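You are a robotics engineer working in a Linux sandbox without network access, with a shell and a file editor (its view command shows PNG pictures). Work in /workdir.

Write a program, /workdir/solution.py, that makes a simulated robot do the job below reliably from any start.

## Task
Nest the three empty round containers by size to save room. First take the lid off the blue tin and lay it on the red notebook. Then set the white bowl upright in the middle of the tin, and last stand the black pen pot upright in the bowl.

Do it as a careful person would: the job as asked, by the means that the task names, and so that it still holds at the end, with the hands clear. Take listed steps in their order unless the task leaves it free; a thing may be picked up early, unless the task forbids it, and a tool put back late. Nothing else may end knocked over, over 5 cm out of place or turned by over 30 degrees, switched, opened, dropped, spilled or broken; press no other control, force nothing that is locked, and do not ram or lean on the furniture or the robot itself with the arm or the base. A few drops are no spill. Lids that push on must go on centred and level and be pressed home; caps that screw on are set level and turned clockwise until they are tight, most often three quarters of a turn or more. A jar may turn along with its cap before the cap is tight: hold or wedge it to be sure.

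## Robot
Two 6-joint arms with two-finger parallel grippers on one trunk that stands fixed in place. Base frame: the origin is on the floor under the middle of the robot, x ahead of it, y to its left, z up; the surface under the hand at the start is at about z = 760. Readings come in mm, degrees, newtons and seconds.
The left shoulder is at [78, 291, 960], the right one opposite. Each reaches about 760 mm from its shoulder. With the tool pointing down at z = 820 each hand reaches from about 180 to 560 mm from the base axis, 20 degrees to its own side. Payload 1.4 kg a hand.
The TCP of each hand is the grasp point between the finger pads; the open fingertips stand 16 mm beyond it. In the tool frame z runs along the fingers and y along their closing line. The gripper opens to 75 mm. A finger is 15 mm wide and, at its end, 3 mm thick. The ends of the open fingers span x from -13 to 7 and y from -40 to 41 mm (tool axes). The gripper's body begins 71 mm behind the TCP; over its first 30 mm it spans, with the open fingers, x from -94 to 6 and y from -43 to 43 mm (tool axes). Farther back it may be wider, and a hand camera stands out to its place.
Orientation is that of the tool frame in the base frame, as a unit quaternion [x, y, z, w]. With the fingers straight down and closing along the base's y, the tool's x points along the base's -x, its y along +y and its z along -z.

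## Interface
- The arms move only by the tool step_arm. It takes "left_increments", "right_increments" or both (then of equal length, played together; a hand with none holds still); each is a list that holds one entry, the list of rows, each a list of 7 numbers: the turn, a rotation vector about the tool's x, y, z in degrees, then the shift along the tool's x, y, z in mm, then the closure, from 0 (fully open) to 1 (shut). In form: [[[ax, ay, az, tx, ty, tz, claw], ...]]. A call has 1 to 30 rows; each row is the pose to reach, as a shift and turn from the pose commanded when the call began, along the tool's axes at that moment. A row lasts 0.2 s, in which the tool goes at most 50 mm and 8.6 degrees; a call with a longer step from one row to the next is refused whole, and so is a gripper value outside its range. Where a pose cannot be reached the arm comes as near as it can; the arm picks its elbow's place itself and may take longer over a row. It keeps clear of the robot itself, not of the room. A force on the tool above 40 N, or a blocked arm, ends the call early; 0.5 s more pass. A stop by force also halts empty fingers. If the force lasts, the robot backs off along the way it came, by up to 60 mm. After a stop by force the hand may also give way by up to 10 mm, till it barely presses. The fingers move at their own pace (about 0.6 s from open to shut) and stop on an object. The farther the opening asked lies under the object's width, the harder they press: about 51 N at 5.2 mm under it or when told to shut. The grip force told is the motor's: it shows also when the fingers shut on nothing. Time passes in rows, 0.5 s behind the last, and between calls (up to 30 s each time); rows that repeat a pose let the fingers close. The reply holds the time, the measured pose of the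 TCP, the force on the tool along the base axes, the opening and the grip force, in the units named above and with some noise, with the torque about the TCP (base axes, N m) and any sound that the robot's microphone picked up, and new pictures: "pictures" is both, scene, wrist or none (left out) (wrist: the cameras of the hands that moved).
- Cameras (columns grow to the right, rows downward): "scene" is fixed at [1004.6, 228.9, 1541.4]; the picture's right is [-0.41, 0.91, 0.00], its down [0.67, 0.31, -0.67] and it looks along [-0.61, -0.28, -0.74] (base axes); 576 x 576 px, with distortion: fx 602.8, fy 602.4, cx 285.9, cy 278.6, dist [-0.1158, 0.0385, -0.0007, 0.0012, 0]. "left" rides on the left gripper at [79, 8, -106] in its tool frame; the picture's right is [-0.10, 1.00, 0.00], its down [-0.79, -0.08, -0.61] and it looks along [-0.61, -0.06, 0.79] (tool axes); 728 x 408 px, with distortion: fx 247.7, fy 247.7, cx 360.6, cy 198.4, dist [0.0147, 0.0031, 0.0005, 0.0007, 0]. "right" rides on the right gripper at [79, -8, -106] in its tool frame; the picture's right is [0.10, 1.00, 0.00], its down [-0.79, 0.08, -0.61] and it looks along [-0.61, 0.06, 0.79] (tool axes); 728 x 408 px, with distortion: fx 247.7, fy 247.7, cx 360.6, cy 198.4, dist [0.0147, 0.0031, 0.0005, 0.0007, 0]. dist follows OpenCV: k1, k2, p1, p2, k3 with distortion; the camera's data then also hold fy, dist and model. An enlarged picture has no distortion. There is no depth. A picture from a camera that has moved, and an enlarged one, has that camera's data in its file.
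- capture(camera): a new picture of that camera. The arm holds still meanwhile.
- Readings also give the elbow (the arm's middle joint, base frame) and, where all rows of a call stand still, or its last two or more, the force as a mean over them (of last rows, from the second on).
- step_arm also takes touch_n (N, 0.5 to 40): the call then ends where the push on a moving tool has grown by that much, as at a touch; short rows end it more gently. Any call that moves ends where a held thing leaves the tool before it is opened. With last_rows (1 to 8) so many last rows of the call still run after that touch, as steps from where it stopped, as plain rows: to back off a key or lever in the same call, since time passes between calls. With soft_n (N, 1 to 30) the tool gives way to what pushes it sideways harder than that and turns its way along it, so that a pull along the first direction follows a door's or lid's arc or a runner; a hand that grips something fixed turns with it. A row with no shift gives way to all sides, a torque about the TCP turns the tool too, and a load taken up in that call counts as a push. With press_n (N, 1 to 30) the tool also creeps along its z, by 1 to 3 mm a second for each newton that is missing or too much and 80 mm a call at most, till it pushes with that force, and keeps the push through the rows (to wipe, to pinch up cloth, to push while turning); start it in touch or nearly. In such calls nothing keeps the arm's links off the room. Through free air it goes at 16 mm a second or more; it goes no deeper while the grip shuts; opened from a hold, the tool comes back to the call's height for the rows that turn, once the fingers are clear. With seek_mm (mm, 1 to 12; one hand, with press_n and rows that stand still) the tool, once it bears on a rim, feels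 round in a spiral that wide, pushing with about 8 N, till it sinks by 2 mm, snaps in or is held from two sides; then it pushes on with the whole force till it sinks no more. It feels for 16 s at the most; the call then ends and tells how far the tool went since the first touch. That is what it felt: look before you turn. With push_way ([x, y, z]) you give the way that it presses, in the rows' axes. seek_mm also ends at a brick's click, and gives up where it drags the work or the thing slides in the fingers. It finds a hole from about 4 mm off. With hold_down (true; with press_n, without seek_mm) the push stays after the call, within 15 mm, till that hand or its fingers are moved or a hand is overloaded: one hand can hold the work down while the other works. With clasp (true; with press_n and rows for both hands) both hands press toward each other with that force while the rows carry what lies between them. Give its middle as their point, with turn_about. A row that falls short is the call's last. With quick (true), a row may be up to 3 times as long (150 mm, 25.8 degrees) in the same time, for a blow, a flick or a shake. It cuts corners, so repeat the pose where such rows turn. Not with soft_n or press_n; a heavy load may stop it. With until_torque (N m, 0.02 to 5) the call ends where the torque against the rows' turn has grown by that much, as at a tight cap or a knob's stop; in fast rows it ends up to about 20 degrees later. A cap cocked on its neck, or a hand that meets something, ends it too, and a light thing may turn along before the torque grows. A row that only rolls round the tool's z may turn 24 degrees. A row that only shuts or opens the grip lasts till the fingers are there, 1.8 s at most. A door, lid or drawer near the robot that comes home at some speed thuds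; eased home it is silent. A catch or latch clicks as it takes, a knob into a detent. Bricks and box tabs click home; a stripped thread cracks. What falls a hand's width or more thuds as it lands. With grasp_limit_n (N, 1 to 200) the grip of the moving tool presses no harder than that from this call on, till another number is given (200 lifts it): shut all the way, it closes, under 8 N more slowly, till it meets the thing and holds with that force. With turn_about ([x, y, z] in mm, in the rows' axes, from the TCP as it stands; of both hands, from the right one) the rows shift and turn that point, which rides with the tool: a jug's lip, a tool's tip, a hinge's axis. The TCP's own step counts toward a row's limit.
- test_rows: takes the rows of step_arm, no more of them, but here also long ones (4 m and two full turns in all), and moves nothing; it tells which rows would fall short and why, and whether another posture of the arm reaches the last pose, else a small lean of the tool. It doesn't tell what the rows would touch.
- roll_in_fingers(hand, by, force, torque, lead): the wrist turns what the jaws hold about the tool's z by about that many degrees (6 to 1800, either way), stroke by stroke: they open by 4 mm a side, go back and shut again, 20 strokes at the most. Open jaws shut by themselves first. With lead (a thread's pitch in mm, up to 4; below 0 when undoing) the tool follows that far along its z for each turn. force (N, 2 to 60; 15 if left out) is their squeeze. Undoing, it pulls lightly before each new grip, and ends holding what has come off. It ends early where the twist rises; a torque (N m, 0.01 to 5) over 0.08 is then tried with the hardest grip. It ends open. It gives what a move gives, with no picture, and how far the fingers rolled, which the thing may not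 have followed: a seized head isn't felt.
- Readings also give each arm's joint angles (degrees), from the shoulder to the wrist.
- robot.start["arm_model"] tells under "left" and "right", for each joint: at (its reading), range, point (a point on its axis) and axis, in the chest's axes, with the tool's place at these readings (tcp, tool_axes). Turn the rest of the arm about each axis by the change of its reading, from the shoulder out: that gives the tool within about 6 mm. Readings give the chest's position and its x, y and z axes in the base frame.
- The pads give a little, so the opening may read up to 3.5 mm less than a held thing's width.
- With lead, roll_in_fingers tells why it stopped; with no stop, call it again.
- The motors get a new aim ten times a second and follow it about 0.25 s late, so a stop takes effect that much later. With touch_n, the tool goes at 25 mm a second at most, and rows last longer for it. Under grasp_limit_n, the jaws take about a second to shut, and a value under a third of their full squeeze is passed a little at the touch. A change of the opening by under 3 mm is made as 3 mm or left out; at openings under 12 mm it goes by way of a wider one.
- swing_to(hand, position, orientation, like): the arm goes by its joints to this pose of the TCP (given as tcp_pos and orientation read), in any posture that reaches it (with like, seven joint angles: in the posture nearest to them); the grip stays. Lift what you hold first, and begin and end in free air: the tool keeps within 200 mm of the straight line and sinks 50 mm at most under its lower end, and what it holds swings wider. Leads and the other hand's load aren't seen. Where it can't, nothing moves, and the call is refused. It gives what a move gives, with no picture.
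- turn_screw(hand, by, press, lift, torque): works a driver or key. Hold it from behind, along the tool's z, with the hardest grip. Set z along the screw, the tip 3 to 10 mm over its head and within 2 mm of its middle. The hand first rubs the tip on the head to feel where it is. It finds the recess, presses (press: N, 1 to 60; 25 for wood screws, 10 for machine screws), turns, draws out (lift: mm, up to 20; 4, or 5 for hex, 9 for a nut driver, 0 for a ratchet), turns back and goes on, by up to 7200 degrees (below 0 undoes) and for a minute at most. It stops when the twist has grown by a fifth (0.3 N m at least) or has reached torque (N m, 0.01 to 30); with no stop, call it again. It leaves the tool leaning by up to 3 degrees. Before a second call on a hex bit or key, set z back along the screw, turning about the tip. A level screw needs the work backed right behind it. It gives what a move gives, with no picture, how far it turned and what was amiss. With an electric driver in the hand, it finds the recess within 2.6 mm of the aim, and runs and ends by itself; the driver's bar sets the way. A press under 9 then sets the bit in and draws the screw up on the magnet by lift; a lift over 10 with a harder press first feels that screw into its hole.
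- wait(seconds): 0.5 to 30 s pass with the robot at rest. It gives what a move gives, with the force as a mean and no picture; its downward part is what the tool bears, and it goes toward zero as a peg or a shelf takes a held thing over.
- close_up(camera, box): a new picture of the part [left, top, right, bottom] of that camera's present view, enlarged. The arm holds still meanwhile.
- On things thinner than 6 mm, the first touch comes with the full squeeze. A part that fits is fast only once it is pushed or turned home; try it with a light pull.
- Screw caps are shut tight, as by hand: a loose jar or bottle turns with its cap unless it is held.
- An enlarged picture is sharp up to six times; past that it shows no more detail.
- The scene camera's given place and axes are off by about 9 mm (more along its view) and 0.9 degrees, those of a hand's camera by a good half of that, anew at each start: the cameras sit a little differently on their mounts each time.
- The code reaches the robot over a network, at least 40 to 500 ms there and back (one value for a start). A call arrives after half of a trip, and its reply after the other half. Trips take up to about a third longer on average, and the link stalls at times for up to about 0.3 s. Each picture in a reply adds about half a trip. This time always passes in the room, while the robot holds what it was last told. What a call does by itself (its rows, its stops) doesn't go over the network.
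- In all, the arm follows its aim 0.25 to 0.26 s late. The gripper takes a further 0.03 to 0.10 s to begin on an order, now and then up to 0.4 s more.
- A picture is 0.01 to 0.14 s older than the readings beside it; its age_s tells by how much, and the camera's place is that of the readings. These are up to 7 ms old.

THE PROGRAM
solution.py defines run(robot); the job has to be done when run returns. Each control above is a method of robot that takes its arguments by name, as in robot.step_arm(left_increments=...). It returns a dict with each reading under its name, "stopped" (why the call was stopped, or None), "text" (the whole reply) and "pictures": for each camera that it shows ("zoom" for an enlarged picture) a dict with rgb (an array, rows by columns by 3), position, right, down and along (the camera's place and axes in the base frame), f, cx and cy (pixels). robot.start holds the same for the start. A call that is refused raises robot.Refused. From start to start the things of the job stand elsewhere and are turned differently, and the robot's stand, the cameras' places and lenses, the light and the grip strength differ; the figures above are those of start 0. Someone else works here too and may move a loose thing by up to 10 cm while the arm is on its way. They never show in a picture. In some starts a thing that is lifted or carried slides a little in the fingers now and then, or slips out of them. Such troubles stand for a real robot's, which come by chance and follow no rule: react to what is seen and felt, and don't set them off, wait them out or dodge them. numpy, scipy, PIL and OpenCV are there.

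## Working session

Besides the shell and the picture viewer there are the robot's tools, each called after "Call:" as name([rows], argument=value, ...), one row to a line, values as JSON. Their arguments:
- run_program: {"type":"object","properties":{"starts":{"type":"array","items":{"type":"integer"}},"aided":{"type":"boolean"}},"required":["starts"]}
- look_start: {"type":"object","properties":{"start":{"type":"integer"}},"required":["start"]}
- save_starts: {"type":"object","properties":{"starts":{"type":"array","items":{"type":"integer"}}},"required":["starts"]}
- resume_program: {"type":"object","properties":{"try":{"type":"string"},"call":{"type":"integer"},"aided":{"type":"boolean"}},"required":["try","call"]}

Start 0 reads:
clock: 0.0
left_tcp_pos: [287.2, 167.3, 1001.5]
left_orientation: [0.002, 1.0, -0.005, 0.0]
left_force: [-0.6, 0.3, -0.3]
left_moment: [-0.05, -0.05, 0.01]
left_gripper_width: 75.0
left_finger_force: 0.1
left_joint angles: [25.8, 6.5, 0.0, 92.9, 80.4, 89.5, 25.6]
left_elbow: [105.1, 278.0, 1222.1]
right_tcp_pos: [274.4, -444.6, 998.7]
right_orientation: [0.0, 1.0, -0.006, -0.001]
right_force: [-0.6, 0.3, 0.0]
right_moment: [0.01, 0.0, 0.01]
right_gripper_width: 75.0
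right_finger_force: 0.0
right_joint angles: [-28.9, 5.0, 0.0, 95.1, 79.6, 90.6, -28.9]
right_elbow: [98.0, -321.1, 1223.1]
chest position: [0.0, -0.1, 960.0]
chest axes: [[1.0, 0.0002, 0.0], [-0.0002, 1.0, 0.0], [0.0, 0.0, 1.0]]
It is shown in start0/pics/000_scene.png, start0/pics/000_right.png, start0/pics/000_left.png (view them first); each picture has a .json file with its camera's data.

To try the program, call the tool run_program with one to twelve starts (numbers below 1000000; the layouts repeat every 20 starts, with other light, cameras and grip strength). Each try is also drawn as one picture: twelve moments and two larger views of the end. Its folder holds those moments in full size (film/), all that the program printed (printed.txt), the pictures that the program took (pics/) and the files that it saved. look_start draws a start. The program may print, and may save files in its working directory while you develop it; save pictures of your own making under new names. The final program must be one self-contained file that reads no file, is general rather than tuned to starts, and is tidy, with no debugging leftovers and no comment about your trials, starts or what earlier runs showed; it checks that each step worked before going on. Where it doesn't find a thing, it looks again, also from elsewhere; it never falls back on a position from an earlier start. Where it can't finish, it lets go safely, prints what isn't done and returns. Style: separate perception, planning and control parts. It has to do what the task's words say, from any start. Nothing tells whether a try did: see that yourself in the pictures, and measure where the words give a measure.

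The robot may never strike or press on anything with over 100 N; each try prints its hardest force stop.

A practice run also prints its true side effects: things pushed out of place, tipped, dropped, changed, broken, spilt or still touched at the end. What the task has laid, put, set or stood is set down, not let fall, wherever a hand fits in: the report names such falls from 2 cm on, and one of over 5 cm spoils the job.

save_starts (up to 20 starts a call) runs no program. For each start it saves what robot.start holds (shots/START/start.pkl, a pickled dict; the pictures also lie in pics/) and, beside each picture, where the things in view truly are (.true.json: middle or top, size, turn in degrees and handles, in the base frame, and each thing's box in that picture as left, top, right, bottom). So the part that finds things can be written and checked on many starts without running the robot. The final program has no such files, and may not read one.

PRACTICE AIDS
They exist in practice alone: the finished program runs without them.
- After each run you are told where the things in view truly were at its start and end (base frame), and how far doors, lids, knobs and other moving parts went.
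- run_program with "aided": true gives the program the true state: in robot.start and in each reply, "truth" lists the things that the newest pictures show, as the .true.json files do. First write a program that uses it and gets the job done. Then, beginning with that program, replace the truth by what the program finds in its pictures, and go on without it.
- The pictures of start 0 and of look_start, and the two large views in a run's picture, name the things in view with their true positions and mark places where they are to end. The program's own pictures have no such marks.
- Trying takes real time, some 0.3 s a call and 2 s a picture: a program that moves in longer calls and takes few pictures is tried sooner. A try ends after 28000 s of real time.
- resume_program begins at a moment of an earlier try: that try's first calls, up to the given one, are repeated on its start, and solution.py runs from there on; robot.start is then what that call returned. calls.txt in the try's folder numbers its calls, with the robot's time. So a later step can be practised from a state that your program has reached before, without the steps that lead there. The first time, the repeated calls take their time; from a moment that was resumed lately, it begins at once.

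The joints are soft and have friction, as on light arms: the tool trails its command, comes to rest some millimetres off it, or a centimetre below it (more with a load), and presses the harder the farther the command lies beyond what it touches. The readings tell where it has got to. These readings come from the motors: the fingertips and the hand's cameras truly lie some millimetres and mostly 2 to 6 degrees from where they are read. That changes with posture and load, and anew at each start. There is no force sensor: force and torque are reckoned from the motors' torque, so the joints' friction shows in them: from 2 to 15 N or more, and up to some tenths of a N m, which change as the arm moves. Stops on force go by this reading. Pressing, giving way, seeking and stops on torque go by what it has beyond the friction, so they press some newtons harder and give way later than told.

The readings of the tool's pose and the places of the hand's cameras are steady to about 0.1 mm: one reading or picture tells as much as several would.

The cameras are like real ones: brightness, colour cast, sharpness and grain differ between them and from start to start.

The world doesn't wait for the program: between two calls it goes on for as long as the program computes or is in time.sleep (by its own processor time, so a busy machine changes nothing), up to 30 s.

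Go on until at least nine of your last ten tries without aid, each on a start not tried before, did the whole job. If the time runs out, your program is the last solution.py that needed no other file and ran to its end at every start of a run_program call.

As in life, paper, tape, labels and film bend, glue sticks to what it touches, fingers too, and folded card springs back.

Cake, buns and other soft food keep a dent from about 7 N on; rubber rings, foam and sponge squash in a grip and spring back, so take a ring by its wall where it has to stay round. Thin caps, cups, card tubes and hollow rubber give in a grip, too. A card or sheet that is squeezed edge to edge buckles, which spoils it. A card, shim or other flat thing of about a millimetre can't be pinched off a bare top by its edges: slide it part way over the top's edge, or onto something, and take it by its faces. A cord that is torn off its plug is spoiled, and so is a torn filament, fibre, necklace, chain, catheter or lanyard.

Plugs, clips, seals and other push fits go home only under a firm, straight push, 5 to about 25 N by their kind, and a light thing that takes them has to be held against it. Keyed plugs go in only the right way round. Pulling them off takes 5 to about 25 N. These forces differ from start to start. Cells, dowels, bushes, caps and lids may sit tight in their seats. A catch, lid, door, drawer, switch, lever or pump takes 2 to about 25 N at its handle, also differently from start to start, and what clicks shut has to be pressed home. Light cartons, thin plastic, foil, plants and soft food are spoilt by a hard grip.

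```bash
cd /workdir; ls -laR . | head -50; cat start0/pics/*.json; nproc; free -g; python3 -c "import cv2, scipy, numpy; print(cv2.__version__, scipy.__version__, numpy.__version__)"; python3 --version
```

```text
.:
total 16
drwxr-xr-x  4 agent agent 4096 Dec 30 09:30 .
drwxr-xr-x 22 root  root  4096 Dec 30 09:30 ..
drwxr-xr-x  2 agent agent 4096 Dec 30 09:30 pics
drwxr-xr-x  3 agent agent 4096 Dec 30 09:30 start0

./pics:
total 8
drwxr-xr-x 2 agent agent 4096 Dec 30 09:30 .
drwxr-xr-x 4 agent agent 4096 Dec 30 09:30 ..

./start0:
total 12
drwxr-xr-x 3 agent agent 4096 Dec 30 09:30 .
drwxr-xr-x 4 agent agent 4096 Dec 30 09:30 ..
drwxr-xr-x 2 agent agent 4096 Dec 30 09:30 pics

./start0/pics:
total 1216
drwxr-xr-x 2 agent agent   4096 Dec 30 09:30 .
drwxr-xr-x 3 agent agent   4096 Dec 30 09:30 ..
-rw-r--r-- 1 agent agent    274 Jan  1  1970 000_left.json
-rw-r--r-- 1 agent agent 369563 Jan  1  1970 000_left.png
-rw-r--r-- 1 agent agent    272 Jan  1  1970 000_right.json
-rw-r--r-- 1 agent agent 327615 Jan  1  1970 000_right.png
-rw-r--r-- 1 agent agent    276 Jan  1  1970 000_scene.json
-rw-r--r-- 1 agent agent 521271 Jan  1  1970 000_scene.png
{"position": [207.7, 176.0, 1107.3], "right": [0.1016, 0.9948, -0.0084], "down": [0.787, -0.0752, 0.6123], "along": [0.6085, -0.0688, -0.7906], "f": 247.7, "cx": 360.6, "cy": 198.4, "fy": 247.7, "dist": [0.0147, 0.0031, 0.0005, 0.0007, 0], "model": "radial", "age_s": 0.052}{"position": [195.2, -450.8, 1105.5], "right": [-0.0955, 0.9953, -0.0106], "down": [0.788, 0.0821, 0.6102], "along": [0.6082, 0.05, -0.7922], "f": 247.7, "cx": 360.6, "cy": 198.4, "fy": 247.7, "dist": [0.0147, 0.0031, 0.0005, 0.0007, 0], "model": "radial", "age_s": 0.052}{"position": [1004.6, 228.9, 1541.4], "right": [-0.4134, 0.9105, 0.0], "down": [0.6732, 0.3056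, -0.6734], "along": [-0.6131, -0.2784, -0.7393], "f": 602.8, "cx": 285.9, "cy": 278.6, "fy": 602.4, "dist": [-0.1158, 0.0385, -0.0007, 0.0012, 0], "model": "radial", "age_s": 0.092}2
               total        used        free      shared  buff/cache   available
Mem:               3           0           3           0           0           3
Swap:              0           0           0
4.12.0 1.16.1 2.3.5
Python 3.13.15
```

View /workdir/start0/pics/000_scene.png

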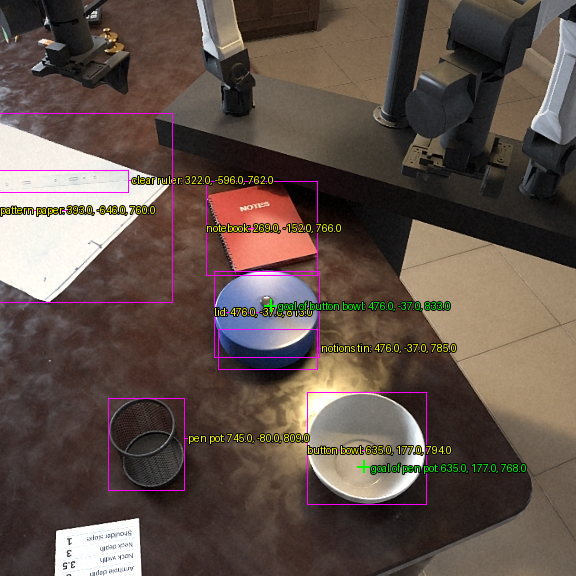

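View /workdir/start0/pics/000_right.png

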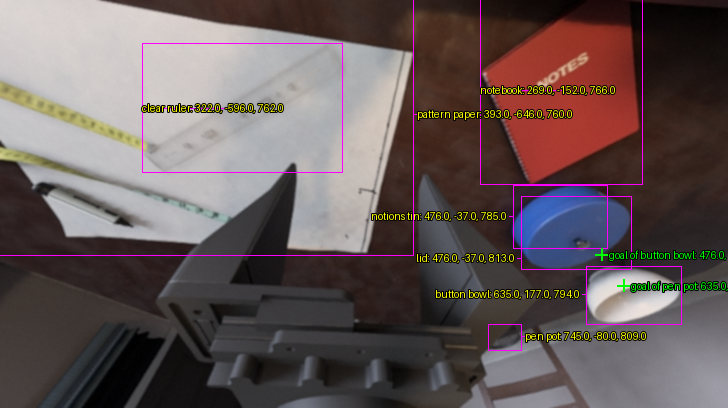

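View /workdir/start0/pics/000_left.png

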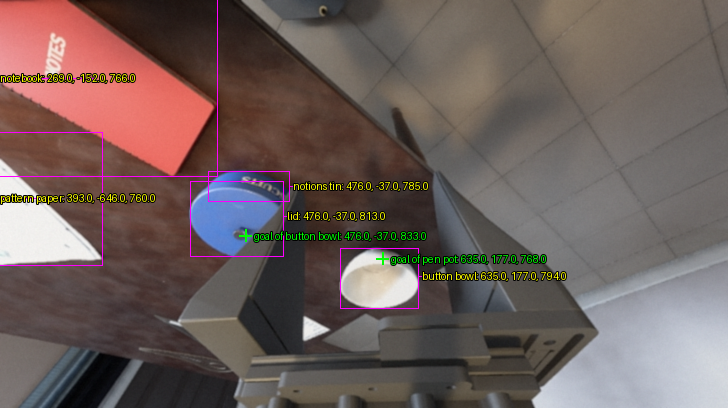

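Call:
save_starts(starts=[0,1,2,3,4,5,6,7,8,9,10,11,12,13,14,15,16,17,18,19])

```text
shots/0: start.pkl, pics/000_scene.true.json, pics/000_right.true.json, pics/000_left.true.json
shots/1: start.pkl, pics/000_scene.true.json, pics/000_right.true.json, pics/000_left.true.json
shots/2: start.pkl, pics/000_scene.true.json, pics/000_right.true.json, pics/000_left.true.json
shots/3: start.pkl, pics/000_scene.true.json, pics/000_right.true.json, pics/000_left.true.json
shots/4: start.pkl, pics/000_scene.true.json, pics/000_right.true.json, pics/000_left.true.json
shots/5: start.pkl, pics/000_scene.true.json, pics/000_right.true.json, pics/000_left.true.json
shots/6: start.pkl, pics/000_scene.true.json, pics/000_right.true.json, pics/000_left.true.json
shots/7: start.pkl, pics/000_scene.true.json, pics/000_right.true.json, pics/000_left.true.json
shots/8: start.pkl, pics/000_scene.true.json, pics/000_right.true.json, pics/000_left.true.json
shots/9: start.pkl, pics/000_scene.true.json, pics/000_right.true.json, pics/000_left.true.json
shots/10: start.pkl, pics/000_scene.true.json, pics/000_right.true.json, pics/000_left.true.json
shots/11: start.pkl, pics/000_scene.true.json, pics/000_right.true.json, pics/000_left.true.json
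shots/12: start.pkl, pics/000_scene.true.json, pics/000_right.true.json, pics/000_left.true.json
shots/13: start.pkl, pics/000_scene.true.json, pics/000_right.true.json, pics/000_left.true.json
shots/14: start.pkl, pics/000_scene.true.json, pics/000_right.true.json, pics/000_left.true.json
shots/15: start.pkl, pics/000_scene.true.json, pics/000_right.true.json, pics/000_left.true.json
shots/16: start.pkl, pics/000_scene.true.json, pics/000_right.true.json, pics/000_left.true.json
shots/17: start.pkl, pics/000_scene.true.json, pics/000_right.true.json, pics/000_left.true.json
shots/18: start.pkl, pics/000_scene.true.json, pics/000_right.true.json, pics/000_left.true.json
shots/19: start.pkl, pics/000_scene.true.json, pics/000_right.true.json, pics/000_left.true.json
```

```bash
cd /workdir; ls -R shots/0; cat shots/0/pics/000_scene.true.json; echo; python3 -c "
import pickle, pprint
d=pickle.load(open('shots/0/start.pkl','rb'))
for k,v in d.items():
    if k=='pictures':
        for c,p in v.items():
            print(c,{a:(b if a!='rgb' else b.shape) for a,b in p.items()})
    else: print(k, v)
"
```

```text
shots/0:
pics
start.pkl

shots/0/pics:
000_left.json
000_left.png
000_left.true.json
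000_right.json
000_right.png
000_right.true.json
000_scene.json
000_scene.png
000_scene.true.json
{"time_s": 0.0, "things": [{"name": "notions tin", "centre": [476.0, -37.0, 785.0], "size": [156.0, 156.0, 50.0], "yaw": -135.0, "tilt": 0, "foot_top_z": [760.0, 810.0], "box": [218, 329, 317, 369]}, {"name": "notebook", "centre": [269.0, -152.0, 766.0], "size": [155.0, 210.0, 13.0], "yaw": 132.0, "tilt": 0, "foot_top_z": [760.0, 773.0], "box": [206, 181, 317, 275]}, {"name": "button bowl", "centre": [635.0, 177.0, 794.0], "size": [150.0, 148.0, 68.0], "yaw": 34.0, "tilt": 0, "foot_top_z": [760.0, 828.0], "box": [307, 392, 426, 504]}, {"name": "pen pot", "centre": [745.0, -80.0, 809.0], "size": [80.0, 80.0, 98.0], "yaw": -43.0, "tilt": 0, "foot_top_z": [760.0, 858.0], "box": [108, 398, 184, 490]}, {"name": "button bowl", "top": [635.0, 177.0, 768.0], "size": [54.0, 54.0], "yaw": 34.0}, {"name": "clear ruler", "centre": [322.0, -596.0, 762.0], "size": [312.0, 36.0, 2.0], "yaw": 121.0, "tilt": 0, "foot_top_z": [760.0, 763.0], "box": [-19, 170, 128, 192]}, {"name": "pattern paper", "centre": [393.0, -646.0, 760.0], "corners": [[557.0, -923.0, 768.0], [582.0, -389.0, 764.0], [226.0, -368.0, 762.0], [199.0, -902.0, 761.0]], "top_z": 768.0, "own_corners": [[226.0, -368.0, 762.0], [199.0, -902.0, 761.0], [557.0, -923.0, 768.0], [582.0, -389.0, 764.0]], "lies_open": 1.0, "box": [-20, 113, 172, 302]}, {"name": "lid", "centre": [476.0, -37.0, 813.0], "size": [162.0, 162.0, 34.0], "yaw": -135.0, "tilt": 0, "foot_top_z": [796.0, 830.0], "handles": [[476.0, -37.0, 825.0]], "box": [214, 271, 319, 357]}]}
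stopped None
text clock: 0.0
left_tcp_pos: [287.2, 167.3, 1001.5]
left_orientation: [0.002, 1.0, -0.005, 0.0]
left_force: [-0.6, 0.3, -0.3]
left_moment: [-0.05, -0.05, 0.01]
left_gripper_width: 75.0
left_finger_force: 0.1
left_joint angles: [25.8, 6.5, 0.0, 92.9, 80.4, 89.5, 25.6]
left_elbow: [105.1, 278.0, 1222.1]
right_tcp_pos: [274.4, -444.6, 998.7]
right_orientation: [0.0, 1.0, -0.006, -0.001]
right_force: [-0.6, 0.3, 0.0]
right_moment: [0.01, 0.0, 0.01]
right_gripper_width: 75.0
right_finger_force: 0.0
right_joint angles: [-28.9, 5.0, 0.0, 95.1, 79.6, 90.6, -28.9]
right_elbow: [98.0, -321.1, 1223.1]
chest position: [0.0, -0.1, 960.0]
chest axes: [[1.0, 0.0002, 0.0], [-0.0002, 1.0, 0.0], [0.0, 0.0, 1.0]]
clock 0.0
left_tcp_pos [287.2, 167.3, 1001.5]
left_orientation [0.002, 1.0, -0.005, 0.0]
left_force [-0.6, 0.3, -0.3]
left_moment [-0.05, -0.05, 0.01]
left_gripper_width 75.0
left_finger_force 0.1
left_joint angles [25.8, 6.5, 0.0, 92.9, 80.4, 89.5, 25.6]
left_elbow [105.1, 278.0, 1222.1]
right_tcp_pos [274.4, -444.6, 998.7]
right_orientation [0.0, 1.0, -0.006, -0.001]
right_force [-0.6, 0.3, 0.0]
right_moment [0.01, 0.0, 0.01]
right_gripper_width 75.0
right_finger_force 0.0
right_joint angles [-28.9, 5.0, 0.0, 95.1, 79.6, 90.6, -28.9]
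right_elbow [98.0, -321.1, 1223.1]
chest position [0.0, -0.1, 960.0]
chest axes [[1.0, 0.0002, 0.0], [-0.0002, 1.0, 0.0], [0.0, 0.0, 1.0]]
scene {'position': array([1004.6,  228.9, 1541.4]), 'right': array([-0.4134,  0.9105,  0.    ]), 'down': array([ 0.6732,  0.3056, -0.6734]), 'along': array([-0.6131, -0.2784, -0.7393]), 'f': 602.8, 'cx': 285.9, 'cy': 278.6, 'fy': 602.4, 'dist': array([-0.1158,  0.0385, -0.0007,  0.0012,  0.    ]), 'model': 'radial', 'age_s': 0.092, 'rgb': (576, 576, 3)}
right {'position': array([ 195.2, -450.8, 1105.5]), 'right': array([-0.0955,  0.9953, -0.0106]), 'down': array([0.788 , 0.0821, 0.6102]), 'along': array([ 0.6082,  0.05  , -0.7922]), 'f': 247.7, 'cx': 360.6, 'cy': 198.4, 'fy': 247.7, 'dist': array([0.0147, 0.0031, 0.0005, 0.0007, 0.    ]), 'model': 'radial', 'age_s': 0.052, 'rgb': (408, 728, 3)}
left {'position': array([ 207.7,  176. , 1107.3]), 'right': array([ 0.1016,  0.9948, -0.0084]), 'down': array([ 0.787 , -0.0752,  0.6123]), 'along': array([ 0.6085, -0.0688, -0.7906]), 'f': 247.7, 'cx': 360.6, 'cy': 198.4, 'fy': 247.7, 'dist': array([0.0147, 0.0031, 0.0005, 0.0007, 0.    ]), 'model': 'radial', 'age_s': 0.052, 'rgb': (408, 728, 3)}
arm_model {'left': {'at': [25.82, 6.5, 0.0, 92.85, 80.43, 89.48, 25.65], 'range': [[-148.0, 173.0], [-88.0, 118.0], [0.0, 0.0], [2.0, 175.0], [-88.0, 88.0], [2.0, 178.0], [-118.0, 118.0]], 'point': [[60.0, 300.0, -40.9], [78.0, 291.3, 0.0], [78.0, 291.3, 0.0], [104.9, 278.3, 262.3], [331.3, 168.7, 281.7], [367.1, 151.4, 207.9], [331.5, 168.3, 172.4]], 'axis': [[0.0, 0.0, -1.0], [0.4355, 0.9002, 0.0], [0.0, 0.0, 0.0], [0.4355, 0.9002, 0.0], [0.4355, 0.9002, 0.0], [0.9002, -0.4355, 0.0039], [0.0004, 0.0098, 1.0]], 'slides': [False, False, False, False, False, False, False], 'tcp': [287.5, 167.1, 41.4],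 'tool_axes': [[-1.0, 0.003, 0.0004], [0.003, 0.9999, -0.0098], [-0.0004, -0.0098, -1.0]]}, 'right': {'at': [-28.91, 5.05, 0.0, 95.06, 79.64, 90.64, -28.86], 'range': [[-148.0, 173.0], [-88.0, 118.0], [0.0, 0.0], [2.0, 175.0], [-88.0, 88.0], [2.0, 178.0], [-118.0, 118.0]], 'point': [[60.0, -300.0, -40.9], [77.5, -309.6, 0.0], [77.5, -309.6, 0.0], [97.8, -320.9, 263.0], [318.2, -442.6, 279.1], [353.1, -461.8, 205.2], [318.4, -443.2, 169.8]], 'axis': [[0.0, 0.0, 1.0], [0.4834, 0.8754, 0.0], [0.0, 0.0, 0.0], [0.4834, 0.8754, 0.0], [0.4834, 0.8754, 0.0], [-0.8754, 0.4834, -0.0044], [-0.0015, -0.0119, -0.9999]], 'slides': [False, False, False, False, False, False, False], 'tcp': [274.2, -444.7, 38.8], 'tool_axes': [[-1.0, 0.0009, 0.0015], [0.0008, 0.9999, -0.0119], [-0.0015, -0.0119, -0.9999]]}}
```

```bash
cd /workdir; mkdir -p dev; cat > dev/sum.py <<'E'
import pickle, json, numpy as np
from PIL import Image
for s in range(20):
    d=pickle.load(open(f'shots/{s}/start.pkl','rb'))
    t=json.load(open(f'shots/{s}/pics/000_scene.true.json'))['things']
    print('---',s,'L',d['left_tcp_pos'],'R',d['right_tcp_pos'],'chest',d['chest position'], d['chest axes'][0])
    c=d['pictures']['scene']
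    print('   cam',c['position'],c['along'],c['f'],c['rgb'].shape, d['pictures']['left']['f'],d['pictures']['left']['rgb'].shape)
    for o in t:
        if 'centre' in o and 'size' in o: print('    ',o['name'],o['centre'],o['size'],o['yaw'],o['foot_top_z'],o.get('handles',''))
        elif 'top' in o: print('    top',o['name'],o['top'],o['size'])
        else: print('    ',o['name'],o.get('centre'))
ims=[Image.open(f'shots/{s}/pics/000_scene.png').convert('RGB') for s in range(20)]
for k in range(0,20,6):
    sub=ims[k:k+6]
    M=Image.new('RGB',(576*3,576*2))
    for i,im in enumerate(sub): M.paste(im,(576*(i%3),576*(i//3)))
    M.save(f'dev/m{k}.png')
E
python3 dev/sum.py
```

```text
--- 0 L [287.2, 167.3, 1001.5] R [274.4, -444.6, 998.7] chest [0.0, -0.1, 960.0] [1.0, 0.0002, 0.0]
   cam [1004.6  228.9 1541.4] [-0.6131 -0.2784 -0.7393] 602.8 (576, 576, 3) 247.7 (408, 728, 3)
     notions tin [476.0, -37.0, 785.0] [156.0, 156.0, 50.0] -135.0 [760.0, 810.0] 
     notebook [269.0, -152.0, 766.0] [155.0, 210.0, 13.0] 132.0 [760.0, 773.0] 
     button bowl [635.0, 177.0, 794.0] [150.0, 148.0, 68.0] 34.0 [760.0, 828.0] 
     pen pot [745.0, -80.0, 809.0] [80.0, 80.0, 98.0] -43.0 [760.0, 858.0] 
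    top button bowl [635.0, 177.0, 768.0] [54.0, 54.0]
     clear ruler [322.0, -596.0, 762.0] [312.0, 36.0, 2.0] 121.0 [760.0, 763.0] 
     pattern paper [393.0, -646.0, 760.0]
     lid [476.0, -37.0, 813.0] [162.0, 162.0, 34.0] -135.0 [796.0, 830.0] [[476.0, -37.0, 825.0]]
--- 1 L [278.9, 184.1, 1000.5] R [281.0, -437.8, 998.4] chest [-0.2, -0.1, 959.9] [1.0, -0.0002, 0.0]
   cam [1102.2  211.2 1456.1] [-0.735  -0.273  -0.6207] 536.8 (576, 576, 3) 247.7 (408, 728, 3)
     notions tin [513.0, -90.0, 785.0] [156.0, 156.0, 50.0] -90.0 [760.0, 810.0] 
     notebook [364.0, -330.0, 766.0] [155.0, 210.0, 13.0] -32.0 [760.0, 773.0] 
     button bowl [423.0, 229.0, 794.0] [150.0, 148.0, 68.0] 8.0 [760.0, 828.0] 
     pen pot [700.0, 4.0, 809.0] [80.0, 80.0, 98.0] -5.0 [760.0, 858.0] 
    top button bowl [423.0, 229.0, 768.0] [54.0, 54.0]
     lid [513.0, -90.0, 813.0] [162.0, 162.0, 34.0] -90.0 [796.0, 830.0] [[513.0, -90.0, 825.0]]
--- 2 L [301.8, 139.6, 1001.6] R [258.9, -462.9, 1022.8] chest [-0.1, 0.0, 959.8] [1.0, 0.0, 0.0]
   cam [ 867.8 -456.8 1640.5] [-0.4156  0.4179 -0.8078] 509.3 (576, 576, 3) 247.7 (408, 728, 3)
     notions tin [511.0, -73.0, 785.0] [156.0, 156.0, 50.0] -135.0 [760.0, 810.0] 
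     notebook [329.0, -288.0, 767.0] [155.0, 210.0, 13.0] -165.0 [760.0, 773.0] 
     button bowl [733.0, 98.0, 794.0] [150.0, 148.0, 68.0] -101.0 [760.0, 828.0] 
     pen pot [721.0, -136.0, 809.0] [80.0, 80.0, 98.0] -144.0 [760.0, 858.0] 
    top button bowl [733.0, 98.0, 768.0] [54.0, 54.0]
     clear ruler [357.0, -632.0, 762.0] [312.0, 36.0, 2.0] 122.0 [760.0, 763.0] 
     lid [511.0, -73.0, 813.0] [162.0, 162.0, 34.0] -135.0 [796.0, 830.0] [[511.0, -73.0, 825.0]]
     pattern paper [429.0, -681.0, 760.0]
--- 3 L [300.5, 145.2, 1001.4] R [304.9, -144.7, 1004.8] chest [-0.0, 0.0, 960.1] [1.0, 0.0002, 0.0]
   cam [1116.1  534.  1765.5] [-0.5208 -0.4766 -0.7082] 697.7 (576, 576, 3) 247.7 (408, 728, 3)
     notions tin [405.0, -108.0, 785.0] [156.0, 156.0, 50.0] -135.0 [760.0, 810.0] 
     notebook [287.0, -335.0, 767.0] [155.0, 210.0, 13.0] 38.0 [760.0, 773.0] 
     button bowl [588.0, 145.0, 794.0] [150.0, 148.0, 68.0] -166.0 [760.0, 828.0] 
     pen pot [669.0, -199.0, 809.0] [80.0, 80.0, 98.0] 18.0 [760.0, 858.0] 
    top button bowl [588.0, 145.0, 768.0] [54.0, 54.0]
     lid [405.0, -108.0, 813.0] [162.0, 162.0, 34.0] -135.0 [796.0, 830.0] [[405.0, -108.0, 825.0]]
--- 4 L [309.4, 120.4, 1002.1] R [271.1, -449.6, 999.8] chest [-0.0, -0.1, 960.0] [1.0, 0.0, 0.0]
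   cam [ 915.7 -620.6 1511.2] [-0.5155  0.5494 -0.6576] 457.7 (576, 576, 3) 247.7 (408, 728, 3)
     notions tin [476.0, -37.0, 785.0] [156.0, 156.0, 50.0] -135.0 [760.0, 810.0] 
     notebook [395.0, -277.0, 767.0] [155.0, 210.0, 13.0] -15.0 [760.0, 773.0] 
     button bowl [686.0, 182.0, 794.0] [150.0, 148.0, 68.0] -158.0 [760.0, 828.0] 
     pen pot [674.0, -183.0, 809.0] [80.0, 80.0, 98.0] 138.0 [760.0, 858.0] 
    top button bowl [686.0, 182.0, 768.0] [54.0, 54.0]
     clear ruler [321.0, -596.0, 762.0] [312.0, 36.0, 2.0] 121.0 [760.0, 763.0] 
     lid [476.0, -37.0, 813.0] [162.0, 162.0, 34.0] -135.0 [796.0, 830.0] [[476.0, -37.0, 825.0]]
     pattern paper [393.0, -646.0, 760.0]
--- 5 L [255.0, 94.9, 1001.9] R [263.3, -459.5, 998.2] chest [-0.0, 0.1, 959.8] [1.0, 0.0002, 0.0]
   cam [ 846.4  222.4 1655.9] [-0.4907 -0.2794 -0.8253] 604.1 (576, 576, 3) 247.7 (408, 728, 3)
     notions tin [405.0, -108.0, 785.0] [156.0, 156.0, 50.0] -135.0 [760.0, 810.0] 
     notebook [289.0, -308.0, 766.0] [155.0, 210.0, 13.0] -111.0 [760.0, 773.0] 
     button bowl [542.0, 150.0, 794.0] [150.0, 148.0, 68.0] -103.0 [760.0, 828.0] 
     pen pot [640.0, -100.0, 809.0] [80.0, 80.0, 98.0] 27.0 [760.0, 858.0] 
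    top button bowl [542.0, 150.0, 768.0] [54.0, 54.0]
     clear ruler [251.0, -667.0, 762.0] [312.0, 36.0, 2.0] 121.0 [760.0, 763.0] 
     lid [405.0, -108.0, 813.0] [162.0, 162.0, 34.0] -135.0 [796.0, 830.0] [[405.0, -108.0, 825.0]]
     pattern paper [323.0, -717.0, 760.0]
--- 6 L [285.4, 168.9, 1001.6] R [258.2, -89.3, 1002.3] chest [0.0, 0.2, 960.2] [1.0, 0.0, 0.0]
   cam [1100.   -81.9 1589.7] [-0.6522  0.0444 -0.7567] 513.4 (576, 576, 3) 247.7 (408, 728, 3)
     notions tin [476.0, -37.0, 785.0] [156.0, 156.0, 50.0] -135.0 [760.0, 810.0] 
     notebook [282.0, -337.0, 767.0] [155.0, 210.0, 13.0] -122.0 [760.0, 773.0] 
     button bowl [639.0, 214.0, 794.0] [150.0, 148.0, 68.0] -135.0 [760.0, 828.0] 
     pen pot [721.0, -110.0, 809.0] [80.0, 80.0, 98.0] -29.0 [760.0, 858.0] 
    top button bowl [639.0, 214.0, 768.0] [54.0, 54.0]
     lid [476.0, -37.0, 813.0] [162.0, 162.0, 34.0] -135.0 [796.0, 830.0] [[476.0, -37.0, 825.0]]
--- 7 L [257.3, 94.5, 1001.1] R [303.6, -146.6, 1004.4] chest [0.2, 0.0, 959.8] [1.0, 0.0002, 0.0]
   cam [ 796.3  288.4 1587.3] [-0.3267 -0.4471 -0.8327] 628.5 (576, 576, 3) 247.7 (408, 728, 3)
     notions tin [476.0, -108.0, 785.0] [156.0, 156.0, 50.0] -135.0 [760.0, 810.0] 
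     notebook [318.0, -326.0, 767.0] [155.0, 210.0, 13.0] -35.0 [760.0, 773.0] 
     button bowl [687.0, -11.0, 794.0] [150.0, 148.0, 68.0] 48.0 [760.0, 828.0] 
     pen pot [718.0, -257.0, 809.0] [80.0, 80.0, 98.0] -51.0 [760.0, 858.0] 
    top button bowl [687.0, -11.0, 768.0] [54.0, 54.0]
     lid [476.0, -108.0, 813.0] [162.0, 162.0, 34.0] -135.0 [796.0, 830.0] [[476.0, -108.0, 825.0]]
--- 8 L [294.6, 153.7, 1001.5] R [294.4, -155.5, 1001.4] chest [0.1, 0.0, 960.0] [1.0, 0.0002, 0.0]
   cam [1023.7  401.5 1403.4] [-0.6426 -0.4812 -0.5962] 629.0 (576, 576, 3) 247.7 (408, 728, 3)
     notions tin [440.0, -73.0, 785.0] [156.0, 156.0, 50.0] -135.0 [760.0, 810.0] 
     notebook [283.0, -310.0, 767.0] [155.0, 210.0, 13.0] -39.0 [760.0, 773.0] 
     button bowl [618.0, 126.0, 794.0] [150.0, 148.0, 68.0] -13.0 [760.0, 828.0] 
     pen pot [606.0, -155.0, 809.0] [80.0, 80.0, 98.0] -69.0 [760.0, 858.0] 
    top button bowl [618.0, 126.0, 768.0] [54.0, 54.0]
     lid [440.0, -73.0, 813.0] [162.0, 162.0, 34.0] -135.0 [796.0, 830.0] [[440.0, -73.0, 825.0]]
--- 9 L [310.3, 121.8, 1002.2] R [327.0, -221.1, 1001.6] chest [-0.0, 0.0, 959.9] [1.0, -0.0002, 0.0]
   cam [1024.5  599.  1733.6] [-0.4515 -0.5805 -0.6776] 658.0 (576, 576, 3) 247.7 (408, 728, 3)
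     notions tin [513.0, -190.0, 785.0] [156.0, 156.0, 50.0] -90.0 [760.0, 810.0] 
     notebook [552.0, -488.0, 766.0] [155.0, 210.0, 13.0] -52.0 [760.0, 773.0] 
     button bowl [435.0, 63.0, 794.0] [150.0, 148.0, 68.0] 22.0 [760.0, 828.0] 
     pen pot [667.0, 64.0, 809.0] [80.0, 80.0, 98.0] -106.0 [760.0, 858.0] 
    top button bowl [435.0, 63.0, 768.0] [54.0, 54.0]
     lid [513.0, -190.0, 813.0] [162.0, 162.0, 34.0] -90.0 [796.0, 830.0] [[513.0, -190.0, 825.0]]
--- 10 L [287.3, 166.9, 1001.3] R [305.4, -133.2, 1001.2] chest [-0.1, -0.0, 960.0] [1.0, 0.0002, 0.0]
   cam [1296.1  595.7 1567. ] [-0.6874 -0.4962 -0.5304] 697.7 (576, 576, 3) 247.7 (408, 728, 3)
     notions tin [405.0, -108.0, 785.0] [156.0, 156.0, 50.0] -135.0 [760.0, 810.0] 
     notebook [262.0, -398.0, 767.0] [155.0, 210.0, 13.0] 33.0 [760.0, 773.0] 
     button bowl [549.0, 185.0, 794.0] [150.0, 148.0, 68.0] 10.0 [760.0, 828.0] 
     pen pot [640.0, -122.0, 809.0] [80.0, 80.0, 98.0] 170.0 [760.0, 858.0] 
    top button bowl [549.0, 185.0, 768.0] [54.0, 54.0]
     lid [405.0, -108.0, 813.0] [162.0, 162.0, 34.0] -135.0 [796.0, 830.0] [[405.0, -108.0, 825.0]]
--- 11 L [302.5, 141.9, 1001.9] R [270.8, -450.0, 999.2] chest [-0.0, 0.1, 960.1] [1.0, 0.0, 0.0]
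   cam [ 882.2  353.5 1592.1] [-0.4577 -0.4113 -0.7882] 576.2 (576, 576, 3) 247.7 (408, 728, 3)
     notions tin [440.0, -73.0, 785.0] [156.0, 156.0, 50.0] -135.0 [760.0, 810.0] 
     notebook [351.0, -252.0, 766.0] [155.0, 210.0, 13.0] -131.0 [760.0, 773.0] 
     button bowl [571.0, 210.0, 794.0] [150.0, 148.0, 68.0] -127.0 [760.0, 828.0] 
     pen pot [697.0, -190.0, 809.0] [80.0, 80.0, 98.0] 28.0 [760.0, 858.0] 
    top button bowl [571.0, 210.0, 768.0] [54.0, 54.0]
     clear ruler [286.0, -632.0, 762.0] [312.0, 36.0, 2.0] 121.0 [760.0, 763.0] 
     lid [440.0, -73.0, 813.0] [162.0, 162.0, 34.0] -135.0 [796.0, 830.0] [[440.0, -73.0, 825.0]]
     pattern paper [358.0, -681.0, 760.0]
--- 12 L [310.7, 119.8, 1001.9] R [293.4, -155.8, 1001.0] chest [0.0, 0.0, 960.1] [1.0, 0.0002, 0.0]
   cam [1041.2   26.1 1494.9] [-0.7038 -0.1593 -0.6923] 633.5 (576, 576, 3) 247.7 (408, 728, 3)
     notions tin [440.0, -73.0, 785.0] [156.0, 156.0, 50.0] -135.0 [760.0, 810.0] 
     notebook [295.0, -292.0, 766.0] [155.0, 210.0, 13.0] 86.0 [760.0, 773.0] 
     button bowl [609.0, 15.0, 794.0] [150.0, 148.0, 68.0] 53.0 [760.0, 828.0] 
     pen pot [726.0, -187.0, 809.0] [80.0, 80.0, 98.0] 76.0 [760.0, 858.0] 
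    top button bowl [609.0, 15.0, 768.0] [54.0, 54.0]
     lid [440.0, -73.0, 813.0] [162.0, 162.0, 34.0] -135.0 [796.0, 830.0] [[440.0, -73.0, 825.0]]
--- 13 L [257.0, 88.5, 1001.8] R [301.1, -141.7, 1022.4] chest [-0.0, 0.0, 959.9] [1.0, 0.0, 0.0]
   cam [1118.7  115.8 1504.2] [-0.6976 -0.2493 -0.6717] 655.3 (576, 576, 3) 247.7 (408, 728, 3)
     notions tin [476.0, -108.0, 785.0] [156.0, 156.0, 50.0] -135.0 [760.0, 810.0] 
     notebook [362.0, -324.0, 767.0] [155.0, 210.0, 13.0] 16.0 [760.0, 773.0] 
     button bowl [680.0, 22.0, 794.0] [150.0, 148.0, 68.0] -107.0 [760.0, 828.0] 
     pen pot [624.0, -188.0, 809.0] [80.0, 80.0, 98.0] -97.0 [760.0, 858.0] 
    top button bowl [680.0, 22.0, 768.0] [54.0, 54.0]
     lid [476.0, -108.0, 813.0] [162.0, 162.0, 34.0] -135.0 [796.0, 830.0] [[476.0, -108.0, 825.0]]
--- 14 L [302.1, 140.2, 1002.2] R [271.3, -450.5, 998.9] chest [-0.0, 0.1, 959.8] [1.0, 0.0, 0.0]
   cam [1065.2 -283.5 1534.2] [-0.7079  0.2231 -0.6701] 477.6 (576, 576, 3) 247.7 (408, 728, 3)
     notions tin [440.0, -73.0, 785.0] [156.0, 156.0, 50.0] -135.0 [760.0, 810.0] 
     notebook [363.0, -311.0, 767.0] [155.0, 210.0, 13.0] -135.0 [760.0, 773.0] 
     button bowl [518.0, 214.0, 794.0] [150.0, 148.0, 68.0] 97.0 [760.0, 828.0] 
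     pen pot [614.0, -226.0, 809.0] [80.0, 80.0, 98.0] -166.0 [760.0, 858.0] 
    top button bowl [518.0, 214.0, 768.0] [54.0, 54.0]
     clear ruler [286.0, -632.0, 762.0] [312.0, 36.0, 2.0] 121.0 [760.0, 763.0] 
     lid [440.0, -73.0, 813.0] [162.0, 162.0, 34.0] -135.0 [796.0, 830.0] [[440.0, -73.0, 825.0]]
     pattern paper [358.0, -681.0, 760.0]
--- 15 L [286.3, 173.4, 1001.4] R [307.6, -130.2, 1001.6] chest [0.0, 0.1, 960.0] [1.0, 0.0002, 0.0]
   cam [ 739.   482.9 1588.9] [-0.3298 -0.5074 -0.7961] 591.5 (576, 576, 3) 247.7 (408, 728, 3)
     notions tin [440.0, -73.0, 785.0] [156.0, 156.0, 50.0] -135.0 [760.0, 810.0] 
     notebook [313.0, -356.0, 767.0] [155.0, 210.0, 13.0] -69.0 [760.0, 773.0] 
     button bowl [516.0, 198.0, 794.0] [150.0, 148.0, 68.0] 21.0 [760.0, 828.0] 
     pen pot [649.0, -220.0, 809.0] [80.0, 80.0, 98.0] 57.0 [760.0, 858.0] 
    top button bowl [516.0, 198.0, 768.0] [54.0, 54.0]
     lid [440.0, -73.0, 813.0] [162.0, 162.0, 34.0] -135.0 [796.0, 830.0] [[440.0, -73.0, 825.0]]
--- 16 L [261.2, 76.5, 1001.9] R [307.9, -246.6, 1001.4] chest [0.0, -0.1, 960.1] [1.0, 0.0002, 0.0]
   cam [1009.8  175.7 1529.2] [-0.6019 -0.3135 -0.7344] 582.5 (576, 576, 3) 247.7 (408, 728, 3)
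     notions tin [440.0, -143.0, 785.0] [156.0, 156.0, 50.0] -135.0 [760.0, 810.0] 
     notebook [278.0, -322.0, 766.0] [155.0, 210.0, 13.0] -49.0 [760.0, 773.0] 
     button bowl [691.0, 6.0, 794.0] [150.0, 148.0, 68.0] -16.0 [760.0, 828.0] 
     pen pot [573.0, -291.0, 809.0] [80.0, 80.0, 98.0] -125.0 [760.0, 858.0] 
    top button bowl [691.0, 6.0, 768.0] [54.0, 54.0]
     lid [440.0, -143.0, 813.0] [162.0, 162.0, 34.0] -135.0 [796.0, 830.0] [[440.0, -143.0, 825.0]]
--- 17 L [262.4, 71.1, 1001.9] R [290.3, -165.4, 1000.5] chest [0.2, -0.1, 959.9] [1.0, 0.0002, 0.0]
   cam [1082.6  103.3 1558.5] [-0.6571 -0.2033 -0.7259] 604.6 (576, 576, 3) 247.7 (408, 728, 3)
     notions tin [440.0, -73.0, 785.0] [156.0, 156.0, 50.0] -135.0 [760.0, 810.0] 
     notebook [365.0, -298.0, 767.0] [155.0, 210.0, 13.0] 40.0 [760.0, 773.0] 
     button bowl [704.0, 57.0, 794.0] [150.0, 148.0, 68.0] 10.0 [760.0, 828.0] 
     pen pot [626.0, -208.0, 809.0] [80.0, 80.0, 98.0] -137.0 [760.0, 858.0] 
    top button bowl [704.0, 57.0, 768.0] [54.0, 54.0]
     lid [440.0, -73.0, 813.0] [162.0, 162.0, 34.0] -135.0 [796.0, 830.0] [[440.0, -73.0, 825.0]]
--- 18 L [257.3, 88.8, 1024.1] R [303.7, -137.5, 1001.6] chest [0.0, 0.1, 959.8] [1.0, 0.0002, 0.0]
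   cam [ 902.6  297.1 1557.9] [-0.4487 -0.4364 -0.7799] 578.6 (576, 576, 3) 247.7 (408, 728, 3)
     notions tin [476.0, -108.0, 785.0] [156.0, 156.0, 50.0] -135.0 [760.0, 810.0] 
     notebook [297.0, -355.0, 766.0] [155.0, 210.0, 13.0] 92.0 [760.0, 773.0] 
     button bowl [670.0, 43.0, 794.0] [150.0, 148.0, 68.0] -144.0 [760.0, 828.0] 
     pen pot [769.0, -188.0, 809.0] [80.0, 80.0, 98.0] -1.0 [760.0, 858.0] 
    top button bowl [670.0, 43.0, 768.0] [54.0, 54.0]
     lid [476.0, -108.0, 813.0] [162.0, 162.0, 34.0] -135.0 [796.0, 830.0] [[476.0, -108.0, 825.0]]
--- 19 L [267.1, 291.6, 1000.7] R [397.3, -302.9, 884.0] chest [-0.0, 0.0, 959.9] [1.0, 0.0, 0.0]
   cam [ 721.2  593.4 1710.9] [-0.3423 -0.3569 -0.8691] 606.7 (576, 576, 3) 247.7 (408, 728, 3)
     notions tin [413.0, 260.0, 785.0] [156.0, 156.0, 50.0] -90.0 [760.0, 810.0] 
     notebook [378.0, -85.0, 766.0] [155.0, 210.0, 13.0] -36.0 [760.0, 773.0] 
     button bowl [393.0, 489.0, 794.0] [150.0, 148.0, 68.0] 50.0 [760.0, 828.0] 
     pen pot [615.0, 468.0, 809.0] [80.0, 80.0, 98.0] 67.0 [760.0, 858.0] 
    top button bowl [393.0, 489.0, 768.0] [54.0, 54.0]
     lid [413.0, 260.0, 813.0] [162.0, 162.0, 34.0] -90.0 [796.0, 830.0] [[413.0, 260.0, 825.0]]
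     clear ruler [699.0, -244.0, 762.0] [312.0, 36.0, 2.0] 166.0 [760.0, 763.0] 
     marker cap [507.0, -611.0, 769.0] [20.0, 18.0, 34.0] -55.0 [760.0, 778.0] 
     pattern paper [785.0, -229.0, 760.0]
```

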